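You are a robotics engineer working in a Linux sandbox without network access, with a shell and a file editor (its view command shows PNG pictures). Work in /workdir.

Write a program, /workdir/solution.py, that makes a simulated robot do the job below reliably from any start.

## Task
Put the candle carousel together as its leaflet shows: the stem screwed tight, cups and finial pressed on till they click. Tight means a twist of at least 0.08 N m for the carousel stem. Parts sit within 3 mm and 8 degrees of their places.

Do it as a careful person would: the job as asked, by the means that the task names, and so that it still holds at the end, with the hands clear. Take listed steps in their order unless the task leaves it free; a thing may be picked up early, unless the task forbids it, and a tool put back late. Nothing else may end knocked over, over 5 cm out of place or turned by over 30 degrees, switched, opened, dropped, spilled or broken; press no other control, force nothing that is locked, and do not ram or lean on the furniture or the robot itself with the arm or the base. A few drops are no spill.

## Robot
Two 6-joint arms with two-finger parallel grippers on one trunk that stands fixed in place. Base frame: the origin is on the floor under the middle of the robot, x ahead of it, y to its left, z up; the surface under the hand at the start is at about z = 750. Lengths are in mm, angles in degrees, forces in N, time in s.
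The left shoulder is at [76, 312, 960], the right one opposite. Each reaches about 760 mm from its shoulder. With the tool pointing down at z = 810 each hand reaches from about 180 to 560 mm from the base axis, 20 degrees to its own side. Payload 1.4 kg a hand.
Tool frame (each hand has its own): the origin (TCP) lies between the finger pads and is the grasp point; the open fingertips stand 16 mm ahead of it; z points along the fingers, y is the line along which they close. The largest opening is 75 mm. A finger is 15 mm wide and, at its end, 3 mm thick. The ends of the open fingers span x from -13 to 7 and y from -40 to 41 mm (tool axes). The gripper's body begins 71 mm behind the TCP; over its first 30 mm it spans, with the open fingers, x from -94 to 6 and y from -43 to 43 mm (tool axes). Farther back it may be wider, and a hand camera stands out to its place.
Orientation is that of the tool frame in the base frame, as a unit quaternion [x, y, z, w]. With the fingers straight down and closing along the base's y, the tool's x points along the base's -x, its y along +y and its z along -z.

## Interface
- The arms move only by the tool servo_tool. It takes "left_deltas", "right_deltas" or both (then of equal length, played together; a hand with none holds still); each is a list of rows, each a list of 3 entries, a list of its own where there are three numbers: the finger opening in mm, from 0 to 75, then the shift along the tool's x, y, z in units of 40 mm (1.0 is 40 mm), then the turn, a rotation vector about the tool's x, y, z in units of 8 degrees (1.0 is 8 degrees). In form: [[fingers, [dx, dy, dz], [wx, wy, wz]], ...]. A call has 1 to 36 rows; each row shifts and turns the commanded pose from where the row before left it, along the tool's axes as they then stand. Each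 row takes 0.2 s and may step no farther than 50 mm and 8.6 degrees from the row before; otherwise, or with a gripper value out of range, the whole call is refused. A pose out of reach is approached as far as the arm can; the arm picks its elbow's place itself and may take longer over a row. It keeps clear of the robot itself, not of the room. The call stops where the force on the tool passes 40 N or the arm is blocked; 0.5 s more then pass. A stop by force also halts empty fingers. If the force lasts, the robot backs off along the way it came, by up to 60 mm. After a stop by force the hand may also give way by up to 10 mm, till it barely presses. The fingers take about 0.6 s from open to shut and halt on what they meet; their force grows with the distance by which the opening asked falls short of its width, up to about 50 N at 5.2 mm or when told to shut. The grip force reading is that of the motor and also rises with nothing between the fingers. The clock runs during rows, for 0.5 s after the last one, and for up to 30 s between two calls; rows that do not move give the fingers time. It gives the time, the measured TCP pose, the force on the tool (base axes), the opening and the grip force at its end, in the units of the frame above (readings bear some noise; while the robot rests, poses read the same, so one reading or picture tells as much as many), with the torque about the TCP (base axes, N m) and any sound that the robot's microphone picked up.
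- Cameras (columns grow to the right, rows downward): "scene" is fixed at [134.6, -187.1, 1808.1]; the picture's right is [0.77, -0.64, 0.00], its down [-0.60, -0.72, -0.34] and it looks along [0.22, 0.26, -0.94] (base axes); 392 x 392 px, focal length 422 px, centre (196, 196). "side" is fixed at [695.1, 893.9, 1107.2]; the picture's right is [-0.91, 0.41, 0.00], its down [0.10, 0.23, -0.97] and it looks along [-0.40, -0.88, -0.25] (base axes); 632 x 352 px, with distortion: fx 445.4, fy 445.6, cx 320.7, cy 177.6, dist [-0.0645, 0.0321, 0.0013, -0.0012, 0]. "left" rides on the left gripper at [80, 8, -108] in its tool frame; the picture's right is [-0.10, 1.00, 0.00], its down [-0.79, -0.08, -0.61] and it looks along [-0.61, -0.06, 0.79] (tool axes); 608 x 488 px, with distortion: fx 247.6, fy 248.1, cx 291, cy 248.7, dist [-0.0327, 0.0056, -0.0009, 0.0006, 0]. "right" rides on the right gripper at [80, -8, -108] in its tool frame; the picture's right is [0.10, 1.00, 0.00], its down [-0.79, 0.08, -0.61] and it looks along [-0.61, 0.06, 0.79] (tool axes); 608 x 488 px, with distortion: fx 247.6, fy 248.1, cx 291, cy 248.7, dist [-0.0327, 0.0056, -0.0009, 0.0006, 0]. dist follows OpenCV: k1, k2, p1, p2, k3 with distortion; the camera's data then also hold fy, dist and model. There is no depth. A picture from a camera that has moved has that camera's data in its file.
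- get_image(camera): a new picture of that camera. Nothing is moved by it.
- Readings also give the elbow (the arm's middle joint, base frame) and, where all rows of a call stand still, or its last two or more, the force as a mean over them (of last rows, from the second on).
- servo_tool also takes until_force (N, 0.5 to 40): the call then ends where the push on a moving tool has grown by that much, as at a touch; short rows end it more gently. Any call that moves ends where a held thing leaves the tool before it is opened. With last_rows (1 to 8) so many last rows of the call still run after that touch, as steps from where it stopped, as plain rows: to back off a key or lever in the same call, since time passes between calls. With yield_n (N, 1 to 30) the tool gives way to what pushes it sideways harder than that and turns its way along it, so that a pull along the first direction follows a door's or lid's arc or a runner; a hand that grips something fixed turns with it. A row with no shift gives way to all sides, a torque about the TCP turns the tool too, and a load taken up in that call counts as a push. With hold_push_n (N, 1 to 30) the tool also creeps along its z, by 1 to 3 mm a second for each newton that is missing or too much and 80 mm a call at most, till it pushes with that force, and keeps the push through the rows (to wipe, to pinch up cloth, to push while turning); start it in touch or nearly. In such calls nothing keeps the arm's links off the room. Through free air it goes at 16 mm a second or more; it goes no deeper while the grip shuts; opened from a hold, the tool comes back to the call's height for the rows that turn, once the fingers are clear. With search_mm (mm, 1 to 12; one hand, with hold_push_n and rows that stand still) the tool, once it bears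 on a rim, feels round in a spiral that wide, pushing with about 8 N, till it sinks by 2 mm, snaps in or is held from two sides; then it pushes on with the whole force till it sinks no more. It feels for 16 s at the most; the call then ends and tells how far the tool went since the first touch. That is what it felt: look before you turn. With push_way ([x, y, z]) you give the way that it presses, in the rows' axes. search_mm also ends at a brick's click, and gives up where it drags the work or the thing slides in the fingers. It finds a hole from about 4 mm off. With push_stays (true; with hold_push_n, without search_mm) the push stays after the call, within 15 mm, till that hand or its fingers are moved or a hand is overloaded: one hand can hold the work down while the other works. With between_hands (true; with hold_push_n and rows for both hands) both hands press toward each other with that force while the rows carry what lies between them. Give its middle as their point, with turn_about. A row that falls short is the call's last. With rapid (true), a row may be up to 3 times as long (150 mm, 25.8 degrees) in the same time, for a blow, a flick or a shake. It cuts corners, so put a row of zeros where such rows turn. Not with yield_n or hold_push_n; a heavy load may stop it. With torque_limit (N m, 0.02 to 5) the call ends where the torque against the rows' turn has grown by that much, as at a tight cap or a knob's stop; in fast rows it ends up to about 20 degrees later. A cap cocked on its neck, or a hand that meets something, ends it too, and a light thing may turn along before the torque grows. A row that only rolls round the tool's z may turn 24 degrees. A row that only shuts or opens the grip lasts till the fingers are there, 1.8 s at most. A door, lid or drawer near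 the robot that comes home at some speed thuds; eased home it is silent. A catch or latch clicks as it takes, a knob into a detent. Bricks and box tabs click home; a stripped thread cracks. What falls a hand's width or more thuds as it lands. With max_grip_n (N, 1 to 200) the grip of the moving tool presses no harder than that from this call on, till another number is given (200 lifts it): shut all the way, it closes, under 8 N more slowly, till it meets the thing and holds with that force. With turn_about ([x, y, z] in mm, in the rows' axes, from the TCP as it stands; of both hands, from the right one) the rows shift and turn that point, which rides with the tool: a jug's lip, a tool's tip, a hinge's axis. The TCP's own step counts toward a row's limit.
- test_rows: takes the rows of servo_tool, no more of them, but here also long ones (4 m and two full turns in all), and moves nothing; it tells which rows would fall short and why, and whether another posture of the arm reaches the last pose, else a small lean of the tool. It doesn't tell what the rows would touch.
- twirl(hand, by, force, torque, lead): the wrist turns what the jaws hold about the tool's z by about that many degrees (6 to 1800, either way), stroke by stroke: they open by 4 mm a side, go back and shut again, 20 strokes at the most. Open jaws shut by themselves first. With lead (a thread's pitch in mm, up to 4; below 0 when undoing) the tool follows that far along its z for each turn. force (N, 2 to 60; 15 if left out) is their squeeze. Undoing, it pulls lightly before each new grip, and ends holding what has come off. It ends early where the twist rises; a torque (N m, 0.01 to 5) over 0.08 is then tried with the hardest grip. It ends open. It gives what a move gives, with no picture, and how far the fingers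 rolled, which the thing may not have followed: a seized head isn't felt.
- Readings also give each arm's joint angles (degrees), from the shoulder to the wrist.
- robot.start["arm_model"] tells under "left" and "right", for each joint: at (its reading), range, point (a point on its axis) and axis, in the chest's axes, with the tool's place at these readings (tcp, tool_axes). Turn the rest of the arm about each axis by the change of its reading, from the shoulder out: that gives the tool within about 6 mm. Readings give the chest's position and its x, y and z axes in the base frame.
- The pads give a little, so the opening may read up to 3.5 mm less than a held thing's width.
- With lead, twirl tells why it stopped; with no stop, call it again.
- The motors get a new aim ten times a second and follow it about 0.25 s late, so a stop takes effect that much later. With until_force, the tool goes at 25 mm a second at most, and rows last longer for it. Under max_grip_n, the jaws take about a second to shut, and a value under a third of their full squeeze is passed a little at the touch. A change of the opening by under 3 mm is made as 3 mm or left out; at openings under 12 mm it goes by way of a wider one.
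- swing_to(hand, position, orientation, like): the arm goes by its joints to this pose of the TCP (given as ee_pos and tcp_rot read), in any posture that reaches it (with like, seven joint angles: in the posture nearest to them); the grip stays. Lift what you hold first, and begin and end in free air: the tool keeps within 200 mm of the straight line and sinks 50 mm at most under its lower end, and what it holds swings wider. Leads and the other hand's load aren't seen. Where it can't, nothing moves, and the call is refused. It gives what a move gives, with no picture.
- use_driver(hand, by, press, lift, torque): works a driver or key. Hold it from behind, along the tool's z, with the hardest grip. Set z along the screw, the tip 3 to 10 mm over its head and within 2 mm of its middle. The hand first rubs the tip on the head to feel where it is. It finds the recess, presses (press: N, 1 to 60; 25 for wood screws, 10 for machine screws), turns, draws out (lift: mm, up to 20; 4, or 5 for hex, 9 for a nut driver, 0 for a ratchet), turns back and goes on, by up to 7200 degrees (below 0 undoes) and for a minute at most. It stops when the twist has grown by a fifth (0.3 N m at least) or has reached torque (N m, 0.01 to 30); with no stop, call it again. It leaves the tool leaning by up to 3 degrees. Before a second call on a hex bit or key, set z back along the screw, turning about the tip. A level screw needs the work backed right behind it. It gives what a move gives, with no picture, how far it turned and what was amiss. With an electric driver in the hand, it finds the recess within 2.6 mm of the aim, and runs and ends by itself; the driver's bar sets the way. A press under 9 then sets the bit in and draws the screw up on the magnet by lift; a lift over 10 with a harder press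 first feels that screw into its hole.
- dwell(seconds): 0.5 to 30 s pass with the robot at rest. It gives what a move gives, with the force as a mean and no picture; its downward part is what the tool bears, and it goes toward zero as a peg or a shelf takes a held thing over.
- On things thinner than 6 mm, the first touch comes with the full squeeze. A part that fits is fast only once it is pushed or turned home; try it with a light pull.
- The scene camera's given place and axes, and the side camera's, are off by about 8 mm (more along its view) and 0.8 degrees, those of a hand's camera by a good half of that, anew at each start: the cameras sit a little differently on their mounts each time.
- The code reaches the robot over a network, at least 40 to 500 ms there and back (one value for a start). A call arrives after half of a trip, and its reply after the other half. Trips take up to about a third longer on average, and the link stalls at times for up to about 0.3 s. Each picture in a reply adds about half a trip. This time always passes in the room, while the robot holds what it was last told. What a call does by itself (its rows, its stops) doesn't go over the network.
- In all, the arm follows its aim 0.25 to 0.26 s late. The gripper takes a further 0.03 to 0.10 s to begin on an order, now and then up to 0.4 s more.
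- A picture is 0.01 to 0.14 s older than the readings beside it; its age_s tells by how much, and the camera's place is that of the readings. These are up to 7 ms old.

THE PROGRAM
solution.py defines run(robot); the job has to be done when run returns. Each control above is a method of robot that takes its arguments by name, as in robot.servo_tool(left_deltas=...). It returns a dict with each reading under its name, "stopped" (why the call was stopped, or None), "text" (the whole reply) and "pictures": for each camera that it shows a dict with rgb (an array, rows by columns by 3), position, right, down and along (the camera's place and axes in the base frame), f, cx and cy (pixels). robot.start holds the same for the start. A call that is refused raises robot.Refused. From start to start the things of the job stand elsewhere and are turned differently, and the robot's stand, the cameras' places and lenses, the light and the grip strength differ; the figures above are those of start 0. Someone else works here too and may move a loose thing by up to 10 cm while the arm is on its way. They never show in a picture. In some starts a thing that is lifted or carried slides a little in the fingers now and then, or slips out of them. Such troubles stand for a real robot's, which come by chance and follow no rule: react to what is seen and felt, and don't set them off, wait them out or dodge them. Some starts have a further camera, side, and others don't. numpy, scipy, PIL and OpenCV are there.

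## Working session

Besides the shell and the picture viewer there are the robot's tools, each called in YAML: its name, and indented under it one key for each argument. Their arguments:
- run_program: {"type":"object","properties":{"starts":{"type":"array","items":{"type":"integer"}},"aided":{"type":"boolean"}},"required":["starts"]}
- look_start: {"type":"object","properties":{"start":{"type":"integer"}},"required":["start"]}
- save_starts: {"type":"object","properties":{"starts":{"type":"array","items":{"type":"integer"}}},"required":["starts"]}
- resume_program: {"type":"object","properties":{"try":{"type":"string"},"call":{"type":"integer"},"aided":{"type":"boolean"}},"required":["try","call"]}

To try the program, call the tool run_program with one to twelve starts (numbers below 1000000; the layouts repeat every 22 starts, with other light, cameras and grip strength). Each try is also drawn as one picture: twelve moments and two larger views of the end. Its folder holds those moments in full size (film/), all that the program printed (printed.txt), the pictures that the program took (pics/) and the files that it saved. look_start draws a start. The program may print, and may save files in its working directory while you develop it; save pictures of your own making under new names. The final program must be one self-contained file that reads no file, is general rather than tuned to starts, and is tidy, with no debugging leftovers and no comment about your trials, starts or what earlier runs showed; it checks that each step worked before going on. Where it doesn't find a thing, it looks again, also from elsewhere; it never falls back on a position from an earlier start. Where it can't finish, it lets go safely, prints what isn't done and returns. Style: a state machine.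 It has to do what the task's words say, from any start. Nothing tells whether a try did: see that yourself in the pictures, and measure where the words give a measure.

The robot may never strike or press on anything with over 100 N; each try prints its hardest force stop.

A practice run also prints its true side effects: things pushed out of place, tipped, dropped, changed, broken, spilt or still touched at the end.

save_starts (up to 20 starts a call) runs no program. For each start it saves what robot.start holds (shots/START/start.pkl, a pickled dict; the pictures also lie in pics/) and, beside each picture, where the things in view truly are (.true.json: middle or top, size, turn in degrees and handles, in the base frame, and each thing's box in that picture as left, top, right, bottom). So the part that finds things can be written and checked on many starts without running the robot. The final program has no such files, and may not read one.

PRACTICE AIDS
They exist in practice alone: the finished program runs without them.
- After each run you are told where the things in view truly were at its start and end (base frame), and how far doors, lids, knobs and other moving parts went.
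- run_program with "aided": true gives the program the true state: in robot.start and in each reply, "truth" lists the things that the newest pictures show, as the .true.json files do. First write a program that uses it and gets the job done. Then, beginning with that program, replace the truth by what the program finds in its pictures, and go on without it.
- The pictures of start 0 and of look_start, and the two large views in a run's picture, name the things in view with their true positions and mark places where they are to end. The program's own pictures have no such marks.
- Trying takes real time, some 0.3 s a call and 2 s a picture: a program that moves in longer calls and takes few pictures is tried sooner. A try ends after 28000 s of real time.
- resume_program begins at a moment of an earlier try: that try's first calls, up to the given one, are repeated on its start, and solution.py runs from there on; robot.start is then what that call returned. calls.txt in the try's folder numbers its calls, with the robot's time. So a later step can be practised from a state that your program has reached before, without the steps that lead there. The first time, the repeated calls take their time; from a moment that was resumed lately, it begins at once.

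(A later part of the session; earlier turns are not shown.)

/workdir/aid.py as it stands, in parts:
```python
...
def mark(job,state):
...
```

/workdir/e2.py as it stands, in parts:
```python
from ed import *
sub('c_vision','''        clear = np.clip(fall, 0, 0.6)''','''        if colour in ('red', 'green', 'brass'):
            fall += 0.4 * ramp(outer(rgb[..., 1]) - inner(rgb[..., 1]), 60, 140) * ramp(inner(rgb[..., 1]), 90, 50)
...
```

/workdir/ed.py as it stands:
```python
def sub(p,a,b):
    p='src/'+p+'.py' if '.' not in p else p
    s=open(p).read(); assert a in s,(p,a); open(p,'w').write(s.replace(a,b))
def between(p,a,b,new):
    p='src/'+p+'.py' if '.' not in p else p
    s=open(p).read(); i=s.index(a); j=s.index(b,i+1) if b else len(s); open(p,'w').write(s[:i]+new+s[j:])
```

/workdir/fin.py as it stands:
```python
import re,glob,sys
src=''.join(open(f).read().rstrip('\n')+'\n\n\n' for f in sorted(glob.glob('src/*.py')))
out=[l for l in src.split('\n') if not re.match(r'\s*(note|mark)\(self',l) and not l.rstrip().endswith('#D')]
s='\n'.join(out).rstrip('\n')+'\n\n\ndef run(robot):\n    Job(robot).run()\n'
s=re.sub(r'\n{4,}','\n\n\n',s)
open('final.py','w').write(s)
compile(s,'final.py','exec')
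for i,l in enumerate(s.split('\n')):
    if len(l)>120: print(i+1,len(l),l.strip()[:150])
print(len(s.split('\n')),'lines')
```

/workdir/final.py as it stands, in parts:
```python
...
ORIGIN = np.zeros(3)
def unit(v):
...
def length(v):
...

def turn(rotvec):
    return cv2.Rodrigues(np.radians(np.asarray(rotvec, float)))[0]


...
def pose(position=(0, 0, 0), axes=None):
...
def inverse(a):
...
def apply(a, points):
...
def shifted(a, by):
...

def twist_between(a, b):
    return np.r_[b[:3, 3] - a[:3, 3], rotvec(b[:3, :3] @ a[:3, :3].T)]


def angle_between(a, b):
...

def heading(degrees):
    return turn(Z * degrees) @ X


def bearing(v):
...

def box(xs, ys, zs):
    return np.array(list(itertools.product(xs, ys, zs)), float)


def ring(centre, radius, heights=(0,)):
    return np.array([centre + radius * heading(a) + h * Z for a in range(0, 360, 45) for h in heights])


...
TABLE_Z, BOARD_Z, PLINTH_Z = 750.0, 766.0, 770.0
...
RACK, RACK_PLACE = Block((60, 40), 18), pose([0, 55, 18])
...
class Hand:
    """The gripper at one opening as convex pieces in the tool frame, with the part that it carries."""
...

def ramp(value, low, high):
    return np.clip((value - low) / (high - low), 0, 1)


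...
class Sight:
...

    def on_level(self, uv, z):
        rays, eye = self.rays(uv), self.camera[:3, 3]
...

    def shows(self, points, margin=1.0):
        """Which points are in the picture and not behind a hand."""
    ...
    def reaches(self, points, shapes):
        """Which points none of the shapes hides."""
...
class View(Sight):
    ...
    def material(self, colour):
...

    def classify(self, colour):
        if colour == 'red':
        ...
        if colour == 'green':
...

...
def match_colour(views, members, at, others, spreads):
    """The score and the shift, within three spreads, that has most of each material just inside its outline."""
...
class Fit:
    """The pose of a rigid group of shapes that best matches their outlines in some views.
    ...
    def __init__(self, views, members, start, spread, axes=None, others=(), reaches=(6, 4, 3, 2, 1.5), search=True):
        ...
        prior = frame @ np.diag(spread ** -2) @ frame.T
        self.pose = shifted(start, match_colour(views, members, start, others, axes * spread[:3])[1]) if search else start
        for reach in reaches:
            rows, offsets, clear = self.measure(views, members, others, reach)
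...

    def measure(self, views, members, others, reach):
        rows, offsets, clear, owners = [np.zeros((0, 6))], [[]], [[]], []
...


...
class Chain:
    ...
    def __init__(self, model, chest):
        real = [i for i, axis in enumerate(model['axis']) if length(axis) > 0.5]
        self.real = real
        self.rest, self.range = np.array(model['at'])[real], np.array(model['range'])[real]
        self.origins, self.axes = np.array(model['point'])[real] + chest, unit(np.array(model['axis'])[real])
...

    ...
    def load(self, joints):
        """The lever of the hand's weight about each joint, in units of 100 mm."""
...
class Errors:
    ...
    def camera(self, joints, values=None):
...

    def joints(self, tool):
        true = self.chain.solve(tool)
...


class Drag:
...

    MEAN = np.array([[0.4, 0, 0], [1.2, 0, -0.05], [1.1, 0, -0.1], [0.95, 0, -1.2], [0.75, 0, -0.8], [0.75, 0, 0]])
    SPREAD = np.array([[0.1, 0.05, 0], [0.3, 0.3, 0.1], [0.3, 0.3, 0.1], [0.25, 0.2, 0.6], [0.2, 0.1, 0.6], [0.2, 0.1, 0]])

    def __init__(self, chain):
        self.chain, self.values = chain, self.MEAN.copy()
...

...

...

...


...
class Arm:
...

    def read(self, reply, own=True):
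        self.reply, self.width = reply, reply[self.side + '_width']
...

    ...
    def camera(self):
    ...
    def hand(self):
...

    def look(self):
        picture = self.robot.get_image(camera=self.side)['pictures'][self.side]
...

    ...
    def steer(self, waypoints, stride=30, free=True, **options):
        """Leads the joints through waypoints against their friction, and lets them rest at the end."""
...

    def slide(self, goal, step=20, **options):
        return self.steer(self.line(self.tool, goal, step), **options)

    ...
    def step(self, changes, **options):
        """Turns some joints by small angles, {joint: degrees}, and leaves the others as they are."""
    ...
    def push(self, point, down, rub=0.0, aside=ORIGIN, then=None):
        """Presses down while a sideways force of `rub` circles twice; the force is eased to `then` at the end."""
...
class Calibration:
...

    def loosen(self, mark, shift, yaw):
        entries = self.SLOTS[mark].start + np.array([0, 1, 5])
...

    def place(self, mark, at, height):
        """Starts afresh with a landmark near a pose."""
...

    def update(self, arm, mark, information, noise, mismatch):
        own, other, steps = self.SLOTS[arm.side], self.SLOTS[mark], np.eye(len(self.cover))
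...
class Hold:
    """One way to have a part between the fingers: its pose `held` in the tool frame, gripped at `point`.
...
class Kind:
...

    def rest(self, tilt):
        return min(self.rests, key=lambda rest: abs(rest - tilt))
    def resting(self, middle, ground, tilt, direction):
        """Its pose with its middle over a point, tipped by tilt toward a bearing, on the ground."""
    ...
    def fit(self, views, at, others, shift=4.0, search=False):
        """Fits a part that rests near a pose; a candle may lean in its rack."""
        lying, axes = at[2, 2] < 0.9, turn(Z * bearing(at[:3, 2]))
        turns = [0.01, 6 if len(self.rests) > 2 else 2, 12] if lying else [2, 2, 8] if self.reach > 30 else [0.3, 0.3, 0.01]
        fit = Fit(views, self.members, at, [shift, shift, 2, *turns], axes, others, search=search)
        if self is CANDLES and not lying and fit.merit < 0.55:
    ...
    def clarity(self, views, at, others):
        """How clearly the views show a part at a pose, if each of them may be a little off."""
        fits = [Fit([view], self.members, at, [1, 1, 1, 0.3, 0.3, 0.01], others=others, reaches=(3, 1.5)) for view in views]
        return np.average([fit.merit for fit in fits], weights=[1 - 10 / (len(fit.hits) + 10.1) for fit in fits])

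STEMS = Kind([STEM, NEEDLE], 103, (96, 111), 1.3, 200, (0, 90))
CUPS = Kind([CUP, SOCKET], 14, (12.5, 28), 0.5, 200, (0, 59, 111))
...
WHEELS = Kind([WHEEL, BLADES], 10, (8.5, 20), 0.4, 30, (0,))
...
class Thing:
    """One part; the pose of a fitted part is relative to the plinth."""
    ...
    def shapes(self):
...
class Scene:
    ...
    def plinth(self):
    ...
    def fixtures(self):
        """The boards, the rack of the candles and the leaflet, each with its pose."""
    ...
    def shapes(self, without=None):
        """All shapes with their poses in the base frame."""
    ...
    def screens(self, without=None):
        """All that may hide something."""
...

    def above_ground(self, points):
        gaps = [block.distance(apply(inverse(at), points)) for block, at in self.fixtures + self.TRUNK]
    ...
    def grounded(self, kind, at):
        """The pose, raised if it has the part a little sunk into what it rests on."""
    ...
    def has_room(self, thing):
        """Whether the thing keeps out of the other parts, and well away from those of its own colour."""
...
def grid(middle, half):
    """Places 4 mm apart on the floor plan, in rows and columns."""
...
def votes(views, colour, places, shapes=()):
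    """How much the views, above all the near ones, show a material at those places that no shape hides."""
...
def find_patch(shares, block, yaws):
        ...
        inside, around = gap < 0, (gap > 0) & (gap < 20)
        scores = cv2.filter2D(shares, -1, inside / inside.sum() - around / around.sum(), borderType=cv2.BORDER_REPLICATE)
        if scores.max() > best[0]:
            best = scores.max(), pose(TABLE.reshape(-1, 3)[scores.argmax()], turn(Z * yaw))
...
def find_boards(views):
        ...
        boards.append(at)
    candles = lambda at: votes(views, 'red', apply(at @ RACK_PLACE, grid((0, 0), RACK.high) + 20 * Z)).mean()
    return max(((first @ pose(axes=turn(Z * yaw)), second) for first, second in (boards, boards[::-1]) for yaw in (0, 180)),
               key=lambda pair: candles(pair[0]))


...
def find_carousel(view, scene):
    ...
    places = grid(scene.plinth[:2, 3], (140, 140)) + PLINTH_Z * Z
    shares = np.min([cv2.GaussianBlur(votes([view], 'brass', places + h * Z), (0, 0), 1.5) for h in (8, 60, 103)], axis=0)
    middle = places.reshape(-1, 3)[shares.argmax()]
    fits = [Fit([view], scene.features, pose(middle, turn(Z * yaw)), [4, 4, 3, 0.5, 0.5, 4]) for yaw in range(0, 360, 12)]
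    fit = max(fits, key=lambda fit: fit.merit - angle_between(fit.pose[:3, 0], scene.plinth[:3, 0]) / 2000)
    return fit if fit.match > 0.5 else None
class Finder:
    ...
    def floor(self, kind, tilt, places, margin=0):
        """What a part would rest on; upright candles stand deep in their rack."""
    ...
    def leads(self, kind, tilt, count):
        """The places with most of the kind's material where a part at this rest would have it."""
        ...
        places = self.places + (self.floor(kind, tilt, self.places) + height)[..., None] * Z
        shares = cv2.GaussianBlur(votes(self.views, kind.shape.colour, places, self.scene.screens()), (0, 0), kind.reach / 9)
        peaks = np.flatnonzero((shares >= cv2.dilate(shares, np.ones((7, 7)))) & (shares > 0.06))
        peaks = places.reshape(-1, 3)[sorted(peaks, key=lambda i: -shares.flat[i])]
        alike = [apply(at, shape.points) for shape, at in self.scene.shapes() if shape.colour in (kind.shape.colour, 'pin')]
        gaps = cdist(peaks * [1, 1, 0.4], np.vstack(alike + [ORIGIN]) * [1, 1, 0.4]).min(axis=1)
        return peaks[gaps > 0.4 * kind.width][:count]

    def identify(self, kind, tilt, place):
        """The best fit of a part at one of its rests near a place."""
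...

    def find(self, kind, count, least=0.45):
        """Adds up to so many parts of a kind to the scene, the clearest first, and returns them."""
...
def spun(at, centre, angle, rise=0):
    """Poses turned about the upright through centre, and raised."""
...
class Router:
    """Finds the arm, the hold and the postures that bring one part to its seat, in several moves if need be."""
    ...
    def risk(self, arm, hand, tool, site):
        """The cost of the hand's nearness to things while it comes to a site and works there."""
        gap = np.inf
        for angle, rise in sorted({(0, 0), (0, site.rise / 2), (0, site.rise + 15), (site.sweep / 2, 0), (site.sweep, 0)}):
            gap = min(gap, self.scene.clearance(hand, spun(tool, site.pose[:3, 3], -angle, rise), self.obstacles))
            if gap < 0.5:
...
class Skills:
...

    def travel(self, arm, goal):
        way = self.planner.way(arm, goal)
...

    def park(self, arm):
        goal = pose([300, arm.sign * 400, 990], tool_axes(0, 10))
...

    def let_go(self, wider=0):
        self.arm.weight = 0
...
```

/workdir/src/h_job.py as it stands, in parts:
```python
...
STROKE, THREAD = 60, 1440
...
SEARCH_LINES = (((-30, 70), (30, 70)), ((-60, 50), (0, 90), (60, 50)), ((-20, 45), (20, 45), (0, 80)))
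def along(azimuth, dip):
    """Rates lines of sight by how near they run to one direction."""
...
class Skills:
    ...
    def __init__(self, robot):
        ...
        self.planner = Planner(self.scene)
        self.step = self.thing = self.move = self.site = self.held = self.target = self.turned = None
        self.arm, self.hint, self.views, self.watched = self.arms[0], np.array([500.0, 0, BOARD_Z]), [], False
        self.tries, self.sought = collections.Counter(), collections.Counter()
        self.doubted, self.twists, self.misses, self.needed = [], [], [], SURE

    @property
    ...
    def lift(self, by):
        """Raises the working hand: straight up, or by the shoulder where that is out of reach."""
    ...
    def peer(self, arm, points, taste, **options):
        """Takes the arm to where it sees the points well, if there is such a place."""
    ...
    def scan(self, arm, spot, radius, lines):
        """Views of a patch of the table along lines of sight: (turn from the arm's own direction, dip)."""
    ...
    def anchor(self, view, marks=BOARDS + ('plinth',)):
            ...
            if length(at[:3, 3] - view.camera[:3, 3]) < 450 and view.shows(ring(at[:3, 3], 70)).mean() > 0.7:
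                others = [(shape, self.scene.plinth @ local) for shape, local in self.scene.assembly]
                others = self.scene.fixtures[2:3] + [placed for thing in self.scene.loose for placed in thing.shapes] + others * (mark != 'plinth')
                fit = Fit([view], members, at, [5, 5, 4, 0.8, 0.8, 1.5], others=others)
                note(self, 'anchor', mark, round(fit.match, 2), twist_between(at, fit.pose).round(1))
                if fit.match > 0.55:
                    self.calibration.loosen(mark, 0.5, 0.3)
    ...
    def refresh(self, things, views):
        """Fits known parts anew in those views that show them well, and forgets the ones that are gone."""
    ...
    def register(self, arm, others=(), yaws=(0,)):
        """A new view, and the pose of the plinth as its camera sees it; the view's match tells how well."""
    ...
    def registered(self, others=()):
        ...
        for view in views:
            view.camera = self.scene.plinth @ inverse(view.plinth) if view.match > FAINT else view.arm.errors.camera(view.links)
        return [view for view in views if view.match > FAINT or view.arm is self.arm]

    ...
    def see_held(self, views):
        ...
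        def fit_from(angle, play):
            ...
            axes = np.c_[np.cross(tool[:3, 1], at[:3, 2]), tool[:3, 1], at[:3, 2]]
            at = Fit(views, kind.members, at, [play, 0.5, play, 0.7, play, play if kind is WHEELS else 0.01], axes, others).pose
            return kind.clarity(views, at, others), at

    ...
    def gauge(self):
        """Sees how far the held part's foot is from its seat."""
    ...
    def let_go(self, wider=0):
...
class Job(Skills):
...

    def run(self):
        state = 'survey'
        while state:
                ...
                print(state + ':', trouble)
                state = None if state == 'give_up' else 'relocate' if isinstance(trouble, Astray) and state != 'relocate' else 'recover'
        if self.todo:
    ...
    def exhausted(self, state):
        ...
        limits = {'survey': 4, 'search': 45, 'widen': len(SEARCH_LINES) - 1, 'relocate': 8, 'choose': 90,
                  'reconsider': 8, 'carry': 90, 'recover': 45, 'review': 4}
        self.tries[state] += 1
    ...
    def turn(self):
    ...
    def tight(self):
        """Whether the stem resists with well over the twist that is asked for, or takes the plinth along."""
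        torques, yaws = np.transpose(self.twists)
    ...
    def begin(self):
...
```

```bash
cd /workdir; python - <<'E'
from ed import *
sub('c_vision',"""        self.pose = shifted(start, match_colour(views, members, start, others, axes * spread[:3])[1]) if search else start
""","""        shift = match_colour(views, members, start, others, axes * spread[:3])[1] if search else ORIGIN
        self.pose = shifted(start, shift)
""")
sub('d_arm',"""    SPREAD = np.array([[0.1, 0.05, 0], [0.3, 0.3, 0.1], [0.3, 0.3, 0.1], [0.25, 0.2, 0.6], [0.2, 0.1, 0.6], [0.2, 0.1, 0]])
""","""    SPREAD = np.array([[0.1, 0.05, 0], [0.3, 0.3, 0.1], [0.3, 0.3, 0.1],
                       [0.25, 0.2, 0.6], [0.2, 0.1, 0.6], [0.2, 0.1, 0]])
""")
sub('d_arm',"""        real = [i for i, axis in enumerate(model['axis']) if length(axis) > 0.5]
        self.real = real
""","""        self.real = real = [i for i, axis in enumerate(model['axis']) if length(axis) > 0.5]
""")
sub('f_scene',"""        turns = [0.01, 6 if len(self.rests) > 2 else 2, 12] if lying else [2, 2, 8] if self.reach > 30 else [0.3, 0.3, 0.01]
""","""        if lying:
            turns = [0.01, 6 if self is CUPS else 2, 12]
        else:
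            turns = [2, 2, 8] if self is WHEELS else [0.3, 0.3, 0.01]
""")
sub('f_scene',"""        fits = [Fit([view], self.members, at, [1, 1, 1, 0.3, 0.3, 0.01], others=others, reaches=(3, 1.5)) for view in views]
""","""        spread = [1, 1, 1, 0.3, 0.3, 0.01]
        fits = [Fit([view], self.members, at, spread, others=others, reaches=(3, 1.5)) for view in views]
""")
sub('fz_find',"""        scores = cv2.filter2D(shares, -1, inside / inside.sum() - around / around.sum(), borderType=cv2.BORDER_REPLICATE)
""","""        kernel = inside / inside.sum() - around / around.sum()
        scores = cv2.filter2D(shares, -1, kernel, borderType=cv2.BORDER_REPLICATE)
""")
sub('fz_find',"""    candles = lambda at: votes(views, 'red', apply(at @ RACK_PLACE, grid((0, 0), RACK.high) + 20 * Z)).mean()
    return max(((first @ pose(axes=turn(Z * yaw)), second) for first, second in (boards, boards[::-1]) for yaw in (0, 180)),
               key=lambda pair: candles(pair[0]))
""","""    pairs = [(first @ pose(axes=turn(Z * yaw)), second) for first, second in (boards, boards[::-1]) for yaw in (0, 180)]
    wicks = grid((0, 0), RACK.high) + 20 * Z
    return max(pairs, key=lambda pair: votes(views, 'red', apply(pair[0] @ RACK_PLACE, wicks)).mean())
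""".replace('wicks','over_rack'))
sub('fz_find',"""    shares = np.min([cv2.GaussianBlur(votes([view], 'brass', places + h * Z), (0, 0), 1.5) for h in (8, 60, 103)], axis=0)
    middle = places.reshape(-1, 3)[shares.argmax()]
    fits = [Fit([view], scene.features, pose(middle, turn(Z * yaw)), [4, 4, 3, 0.5, 0.5, 4]) for yaw in range(0, 360, 12)]
""","""    stem = [cv2.GaussianBlur(votes([view], 'brass', places + height * Z), (0, 0), 1.5) for height in (8, 60, 103)]
    middle, spread = places.reshape(-1, 3)[np.min(stem, axis=0).argmax()], [4, 4, 3, 0.5, 0.5, 4]
    fits = [Fit([view], scene.features, pose(middle, turn(Z * yaw)), spread) for yaw in range(0, 360, 12)]
""")
sub('fz_find',"""        shares = cv2.GaussianBlur(votes(self.views, kind.shape.colour, places, self.scene.screens()), (0, 0), kind.reach / 9)
""","""        shares = votes(self.views, kind.shape.colour, places, self.scene.screens())
        shares = cv2.GaussianBlur(shares, (0, 0), kind.reach / 9)
""")
sub('fz_find',"""        alike = [apply(at, shape.points) for shape, at in self.scene.shapes() if shape.colour in (kind.shape.colour, 'pin')]
""","""        colours = kind.shape.colour, 'pin'
        alike = [apply(at, shape.points) for shape, at in self.scene.shapes() if shape.colour in colours]
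""")
between('fz_find','    def identify(','    def find(','''    def best_views(self, place, near):
        """Up to four views that show a place closely, and past the shapes near it."""
        def rating(view):
            shown = view.shows(around) & view.reaches(around, near)
            return shown.mean() ** 2 / length(view.camera[:3, 3] - place)

        around = ring(place, 8, (0, 6))
        best = max(map(rating, self.views))
        return [view for view in sorted(self.views, key=rating)[-4:] if rating(view) >= 0.6 * best]

    def guesses(self, kind, tilt, place):
        """The poses that a part may have at one of its rests near a place: flat, or propped on an edge."""
        if tilt:
            turns = np.arange(0, 360, min(24, 700 / kind.shape.height))
        else:
            turns = range(0, 45, 9) if kind is WHEELS else [0]
        grounds = {float(self.floor(kind, tilt, place, margin)) for margin in (-9, 9)}
        flat = [kind.resting(place, ground, tilt, turned) for ground in grounds for turned in turns]
        propped = [self.scene.propped(kind, place, tilt, turned) for turned in turns if tilt]
        return flat + [at for at in propped if abs(angle_between(at[:3, 2], Z) - tilt) > 4]

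    def identify(self, kind, tilt, place):
        """The best fit of a part at one of its rests near a place."""
        near = [(shape, at) for shape, at in self.scene.screens() if length(at[:3, 3] - place) < shape.size + 90]
        views, spreads, rated = self.best_views(place, near), np.diag([4.0, 4, 0]), []
        for at in self.guesses(kind, tilt, place):
            scores, shifts = zip(*(match_colour([view], kind.members, at, near, spreads) for view in views))
            score = np.mean(scores) - 0.02 * length(np.std(shifts, axis=0))
            rated.append((score, shifted(at, np.mean(shifts, axis=0))))
        rated.sort(key=lambda guess: -guess[0])
        things = [Thing(kind, kind.fit(views, at, near).pose) for _, at in rated[:2]]
        alike = [(shape, at) for shape, at in near if shape.colour == kind.shape.colour]
        for thing in things:
            points = apply(thing.pose, kind.points[::4])
            thing.merit = np.mean([kind.fit([view], thing.pose, near, 2.5, True).merit
                                   - 0.4 * (1 - view.reaches(points, alike).mean()) for view in views])
            thing.merit -= 0.1 * (tilt > 0 and abs(thing.tilt - kind.rest(thing.tilt)) > 12)
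            thing.pose = self.scene.grounded(kind, thing.pose)
        return max(things, key=lambda thing: thing.merit)

''')
between('fz_find','    def find(','','''    def find(self, kind, count):
        """Adds up to so many parts of a kind to the scene, the clearest first."""
        things = [self.identify(kind, tilt, place)
                  for tilt in kind.rests for place in self.leads(kind, tilt, count + 2)]
        for thing in sorted(things, key=lambda thing: -thing.merit):
            if count and thing.merit > 0.45 and self.scene.has_room(thing):
                self.scene.loose.append(thing)
                count -= 1


''')
sub('g_plan',"""        gap = np.inf
        for angle, rise in sorted({(0, 0), (0, site.rise / 2), (0, site.rise + 15), (site.sweep / 2, 0), (site.sweep, 0)}):
""","""        gap, stops = np.inf, {(0, 0), (0, site.rise / 2), (0, site.rise + 15), (site.sweep / 2, 0), (site.sweep, 0)}
        for angle, rise in sorted(stops):
""")
sub('h_job',"""                others = [(shape, self.scene.plinth @ local) for shape, local in self.scene.assembly]
                others = self.scene.fixtures[2:3] + [placed for thing in self.scene.loose for placed in thing.shapes] + others * (mark != 'plinth')
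""","""                others = self.scene.fixtures[2:3] + [placed for thing in self.scene.loose for placed in thing.shapes]
                if mark != 'plinth':
                    others += [(shape, self.scene.plinth @ local) for shape, local in self.scene.assembly]
""")
sub('h_job',"""            view.camera = self.scene.plinth @ inverse(view.plinth) if view.match > FAINT else view.arm.errors.camera(view.links)
""","""            by_plinth, by_joints = self.scene.plinth @ inverse(view.plinth), view.arm.errors.camera(view.links)
            view.camera = by_plinth if view.match > FAINT else by_joints
""")
sub('h_job',"""            at = Fit(views, kind.members, at, [play, 0.5, play, 0.7, play, play if kind is WHEELS else 0.01], axes, others).pose
""","""            spread = [play, 0.5, play, 0.7, play, play if kind is WHEELS else 0.01]
            at = Fit(views, kind.members, at, spread, axes, others).pose
""")
between('h_job','''    def run(self):
        state = 'survey\'''','    # ---- finding the parts','''    LIMITS = {'survey': 4, 'search': 45, 'widen': len(SEARCH_LINES) - 1, 'relocate': 8, 'choose': 90,
              'reconsider': 8, 'carry': 90, 'recover': 45, 'review': 4, 'give_up': 3}

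    def run(self):
        state = 'survey'
        while state:
            self.tries[state] += 1
            if self.tries[state] > self.LIMITS.get(state, 150):
                state = None if state == 'give_up' else 'give_up'
                continue
            try:
                mark(self, state)
                state = getattr(self, state)()
            except (Trouble, self.robot.Refused, ValueError) as trouble:
                print(f'{state}: {trouble}')
                if state != 'give_up':
                    state = 'relocate' if isinstance(trouble, Astray) and state != 'relocate' else 'recover'
        left = ', '.join(step.kind.name for step in self.todo)
        print(f'Not done: {left}' if left else 'The carousel is put together.')

''')
sub('h_job',"""                    own += self.scan(arm, scene.plinth[:3, 3] if located else np.array([500.0, 30, PLINTH_Z]), 70, [line])
""","""                    own += self.scan(arm, scene.plinth[:3, 3] if located else MIDDLE, 70, [line])
""")
sub('h_job',"""STROKE, THREAD = 60, 1440
FAINT, SURE = 0.35, 0.44
SEARCH_LINES""","""STROKE, THREAD = 60, 1440  # degrees of one stroke of the screwing, and of the whole thread
FAINT, SURE = 0.35, 0.44  # shares of the plinth's outline that a picture has to match
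MIDDLE = np.array([500.0, 30, PLINTH_Z])  # where the first look goes
SEARCH_SPOTS = box((330, 470, 610), range(-360, 361, 180), [BOARD_Z])
SEARCH_LINES""")
sub('h_job',"""        spots = sorted(box((330, 470, 610), range(-360, 361, 180), [BOARD_Z]), key=lambda spot: length(spot - self.hint))
        for spot in [self.hint] + spots:
""","""        for spot in [self.hint] + sorted(SEARCH_SPOTS, key=lambda spot: length(spot - self.hint)):
""")
sub('h_job','"""With the next part not found anywhere, looks again along other lines; before the first part, starts afresh."""','"""With the next part not found, looks again along other lines; before the first part, starts afresh."""')
sub('h_job',"""        self.step = max((step for step in self.todo if step.kind is kind), key=lambda step: self.scene.plinth[0, :3] @ step.seat)
""","""        steps = [step for step in self.todo if step.kind is kind]
        self.step = max(steps, key=lambda step: self.scene.plinth[0, :3] @ step.seat)
""")
sub('h_job',"""        self.refresh([other for other in scene.loose if other is not thing and length(other.middle - self.hint) < 130], [view])
""","""        neighbours = [other for other in scene.loose if other is not thing and length(other.middle - self.hint) < 130]
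        self.refresh(neighbours, [view])
""")
sub('h_job',"""        router, hold = Router(self.scene, [arm], thing), Hold(self.held, planned.point, planned.opening, 0, planned.crude)
""","""        router = Router(self.scene, [arm], thing)
        hold = Hold(self.held, planned.point, planned.opening, 0, planned.crude)
""")
sub('h_job',"""        tilt = thing.kind.rest(angle_between(at[:3, 2], Z))
        thing.pose = thing.kind.resting(apply(arm.tool @ self.held, thing.kind.middle), TABLE_Z, tilt, bearing(at[:3, 2]))
""","""        middle, tilt = apply(arm.tool @ self.held, thing.kind.middle), thing.kind.rest(angle_between(at[:3, 2], Z))
        thing.pose = thing.kind.resting(middle, TABLE_Z, tilt, bearing(at[:3, 2]))
""")
sub('h_job',"""        across = lambda sights: 10 * (sights @ own) ** 2 + 10 * (sights[:, 2] + 0.45) ** 2 + 8 * ramp(sights @ tried, 0.9, 1)
        points = ring(seat, step.kind.width / 2 + 3, (step.entry - 3, step.entry + 15))
        self.watched = self.peer(arm.partner, points, across, partner_postures=postures + [arm.links])
""","""        points = ring(seat, step.kind.width / 2 + 3, (step.entry - 3, step.entry + 15))
        self.watched = self.peer(arm.partner, points, crossing(own, tried), partner_postures=postures + [arm.links])
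""")
sub('h_job',"""def steep(sights):
""",'''def crossing(line, tried):
    """Rates lines of sight by how flat and square they run across one line, and how far from one already tried."""
    return lambda sights: 10 * (sights @ line) ** 2 + 10 * (sights[:, 2] + 0.45) ** 2 + 8 * ramp(sights @ tried, 0.9, 1)


def steep(sights):
    """Rates lines of sight by how steeply they run down."""
''')
sub('h_job',"""            arm.push(self.held[:3, 3], down, rub * (0.5 if step.kind is STEMS else 1), rub / 2 * unit((bet - miss) * [1, 1, 0]))
""","""            aside = rub / 2 * unit((bet - miss) * [1, 1, 0])
            arm.push(self.held[:3, 3], down, rub * (0.5 if step.kind is STEMS else 1), aside)
""")
sub('h_job',"""            reply = arm.steer([arm.errors.joints(spun(start, foot, -angle)) for angle in range(4, part + 1, 4)], stride=12, free=False)
""","""            forth = [arm.errors.joints(spun(start, foot, -angle)) for angle in range(4, part + 1, 4)]
            reply = arm.steer(forth, stride=12, free=False)
""")
sub('h_job',"""            view = self.register(arm.partner if self.watched else arm, Thing(STEMS, arm.tool @ self.held).shapes, range(0, -part - 1, -5))
""","""            stem = Thing(STEMS, arm.tool @ self.held)
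            view = self.register(arm.partner if self.watched else arm, stem.shapes, range(0, -part - 1, -5))  #K
""")
sub('h_job',"""        begin = self.begin()
        arm.steer([arm.errors.joints(spun(begin, self.scene.plinth[:3, 3], -angle, 1)) for angle in range(STROKE - 6, -1, -6)], stride=20)
""","""        begin, middle = self.begin(), self.scene.plinth[:3, 3]
        back = [arm.errors.joints(spun(begin, middle, -angle, 1)) for angle in range(STROKE - 6, -1, -6)]
        arm.steer(back, stride=20)
""")
sub('h_job',"""        along = yaws[-7] - yaws[-1]
        return along > (2 if twists[-3:].mean() > 0.12 else 10) or twists[-5:].mean() > 0.2 or self.turned > 1.5 * THREAD
""","""        taken_along = yaws[-7] - yaws[-1] > (2 if twists[-3:].mean() > 0.12 else 10)
        return taken_along or twists[-5:].mean() > 0.2 or self.turned > 1.5 * THREAD
""")
sub('h_job',"""        self.arm.laden, self.arm.weight = Hand(self.arm.side, self.arm.width, apply(self.held, STEMS.points)), STEMS.weight
""","""        self.arm.load(self.held, STEMS)
        self.arm.weight = STEMS.weight
""")
sub('h_job',"self.arm.laden = Hand(self.arm.side, self.arm.width, apply(self.held, kind.points))","self.arm.load(self.held, kind)")
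sub('h_job',"""        arm.laden, arm.clicked = Hand(arm.side, arm.width, apply(self.held, kind.points)), False
""","""        arm.load(self.held, kind)
        arm.clicked = False
""")
sub('d_arm',"""    def raised(self, joints, height, folded=0):""",'''    def load(self, held, kind):
        """Counts a part, at its pose in the tool frame, as part of the hand."""
        self.laden = Hand(self.side, self.width, apply(held, kind.points))

    def raised(self, joints, height, folded=0):''')
sub('h_job',"""            if self.tight() and self.gauge()[2] < 1.5:
                return 'release'
""","""            if self.tight() and self.gauge()[2] < 1.5:
                print(f'The stem is tight after {self.turned} degrees, at a twist of {self.twist(1):.2f} N m.')
                return 'release'
""")
between('h_job','    def tight(self):','    def begin(self):','''    def twist(self, steps):
        """The mean twist against the last steps of the screwing, beyond that of the stem running free."""
        torques = np.transpose(self.twists)[0]
        return torques[-steps:].mean() - np.median(torques[:20])

    def tight(self):
        """Whether the stem resists with well over the twist that is asked for, or takes the plinth along."""
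        yaws = np.unwrap(np.transpose(self.twists)[1], period=360)
        if self.turned <= THREAD - 2 * STROKE:
            return yaws[-2:][0] - yaws[-1] > 8
        taken_along = yaws[-7] - yaws[-1] > (2 if self.twist(3) > 0.12 else 10)
        return taken_along or self.twist(5) > 0.2 or self.turned > 1.5 * THREAD

''')
sub('h_job',"""        self.turned = None
        self.let_go()
        self.lift(35)
""","""        self.turned = None
        print(f'Fitted: {kind.name}')
        self.let_go()
        self.lift(35)
""")
E
sed -i 's/            view = self.register(arm.partner if self.watched else arm, stem.shapes, range(0, -part - 1, -5))  #K/            self.register(arm.partner if self.watched else arm, stem.shapes, range(0, -part - 1, -5))/; s/note(self, .turned., self.turned, round(view.match, 2), np.array(self.twists\[-1\]), views=\[view\], part=arm.tool @ self.held)/note(self, "turned", self.turned, np.array(self.twists[-1]), views=[], part=arm.tool @ self.held)/' src/h_job.py
python fin.py; python - <<'E'
import ast,collections,re
s=open('/workdir/final.py').read(); t=ast.parse(s)
# unused locals / args
for f in ast.walk(t):
    if isinstance(f,ast.FunctionDef):
        st={n.id for n in ast.walk(f) if isinstance(n,ast.Name) and isinstance(n.ctx,ast.Store)}|{a.arg for a in f.args.args}
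        ld={n.id for n in ast.walk(f) if isinstance(n,ast.Name) and isinstance(n.ctx,ast.Load)}
        u=st-ld-{'_','self'}
        if u: print('unused local',f.name,u)
words=collections.Counter(re.findall(r'\w+',s))
for f in ast.walk(t):
    if isinstance(f,(ast.FunctionDef,ast.ClassDef)) and words[f.name]<2: print('unused def',f.name)
st={n.attr for n in ast.walk(t) if isinstance(n,ast.Attribute) and isinstance(n.ctx,ast.Store)}
ld={n.attr for n in ast.walk(t) if isinstance(n,ast.Attribute) and isinstance(n.ctx,ast.Load)}
print('unused attrs',st-ld)
gs={n.id for b in t.body if isinstance(b,ast.Assign) for n in ast.walk(b) if isinstance(n,ast.Name) and isinstance(n.ctx,ast.Store)}
print([g for g in gs if words[g]<2])
import builtins
allst={n.id for n in ast.walk(t) if isinstance(n,ast.Name) and isinstance(n.ctx,ast.Store)}|{f.name for f in ast.walk(t) if isinstance(f,(ast.FunctionDef,ast.ClassDef))}|{a.arg for a in ast.walk(t) if isinstance(a,ast.arg)}
print('undefined',{n.id for n in ast.walk(t) if isinstance(n,ast.Name)}-allst-set(dir(builtins)))
print('no doc',[f.name for f in ast.walk(t) if isinstance(f,(ast.FunctionDef,ast.ClassDef)) and not ast.get_docstring(f) and f.name!='__init__'])
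E
```

```text
2343 lines
unused local depth {'eye'}
unused attrs set()
[]
undefined {'functools', 'Rotation', 'cv2', 'trouble', 'cdist', 'contextlib', 'heapq', 'np', 'collections', 'ConvexHull', 'itertools'}
no doc ['unit', 'length', 'turn', 'rotvec', 'pose', 'inverse', 'apply', 'shifted', 'twist_between', 'angle_between', 'heading', 'bearing', 'box', 'ring', 'hand_at', 'ramp', 'sample', 'pose_of_camera', 'run', 'depth', 'outline', 'depth', 'outline', 'distance', 'depth', 'outline', 'outline', 'tool', 'project', 'rays', 'on_level', 'material', 'classify', 'measure', 'forward', 'bend', 'tool', 'camera', 'joints', 'terms', 'lead', 'learn', 'read', 'tool', 'camera', 'hand', 'look', 'slide', 'lead', 'grip', 'loosen', 'update', 'rest', 'middle', 'axis', 'tilt', 'shapes', 'pinches', 'plinth', 'beside_plinth', 'above_ground', 'todo', 'travel', 'park', 'confirm_hold', 'let_go', 'run', 'laid', 'rating', 'fit_from']
```

```bash
cd /workdir; python - <<'E'
from ed import *
def doc(p,sig,text,ind=4):
    sub(p,sig+'\n',sig+'\n'+' '*ind+'"""'+text+'"""\n')
doc('a_geom','def turn(rotvec):','The rotation matrix of a rotation vector.')
doc('a_geom','def twist_between(a, b):','The twist by which pose a has to be nudged to become pose b.')
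doc('a_geom','def heading(degrees):','The level direction with this bearing.')
doc('a_geom','def box(xs, ys, zs):','All points with these coordinates.')
doc('a_geom','def ring(centre, radius, heights=(0,)):','Points on level circles round a centre.')
doc('c_vision','def ramp(value, low, high):','0 at low, 1 at high, and linear between.')
doc('c_vision','    def on_level(self, uv, z):','Where the rays through some pixels meet a height.',8)
doc('c_vision','    def classify(self, colour):','A map that is high where the picture has this material.',8)
doc('c_vision','    def measure(self, views, members, others, reach):',"For each outline point: its pixels' motion per twist of the pose, and its edge's offset and clearness.",8)
doc('d_arm','    def joints(self, tool):','The joint readings at which the tool truly has this pose.',8)
doc('d_arm','    def read(self, reply, own=True):',"Takes in the readings of a reply; own tells whether the call was this arm's.",8)
doc('d_arm','    def look(self):',"A new view of the hand's camera.",8)
doc('d_arm','    def slide(self, goal, step=20, **options):','Moves the tool straight to a pose.',8)
doc('e_calib','    def loosen(self, mark, shift, yaw):','Allows for a landmark having moved by about so much.',8)
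doc('e_calib','    def update(self, arm, mark, information, noise, mismatch):',"One step of the filter; mismatch gives the twist that is left for the arm's errors and the landmark's pose.",8)
doc('f_scene','    def above_ground(self, points):',"How far each point is from the table, the fixtures, the plinth and the robot's trunk.",8)
doc('f_scene','    def rest(self, tilt):','The nearest tilt at which the part can lie.',8)
doc('h_job','    def travel(self, arm, goal):','Takes an arm to a pose by a way that touches nothing.',8)
doc('h_job','    def park(self, arm):','Takes an arm up and to its own side.',8)
doc('h_job','    def let_go(self, wider=0):','Takes the strain off the working arm and opens its fingers.',8)
E
python fin.py; cp final.py solution.py; grep -n "note(\|mark(self\|#D\|open(\|pickle\|truth" solution.py; OMP_NUM_THREADS=1 python -c "import solution"; md5sum solution.py
```

```text
1010 121 """One step of the filter; mismatch gives the twist that is left for the arm's errors and the landmark's pose."""
2363 lines
689:    """How an arm's readings differ from the truth: joint offsets, sag and the camera's mount."""
7ae13fee534221d5042ec1eb227f8cfe  solution.py
```

```bash
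cd /workdir; python - <<'E'
from ed import *
sub('e_calib',"One step of the filter; mismatch gives the twist that is left for the arm's errors and the landmark's pose.","One step of the filter; mismatch gives the twist that the arm's errors and the landmark's pose leave.")
E
python fin.py; cp final.py solution.py; cp final.py final_v1.py; md5sum solution.py; df -h /workdir | tail -1
```

```text
2363 lines
65990f69eecb43fea9ec175d830daeb3  solution.py
/dev/vda        252G  8.9G   73G  11% /
```

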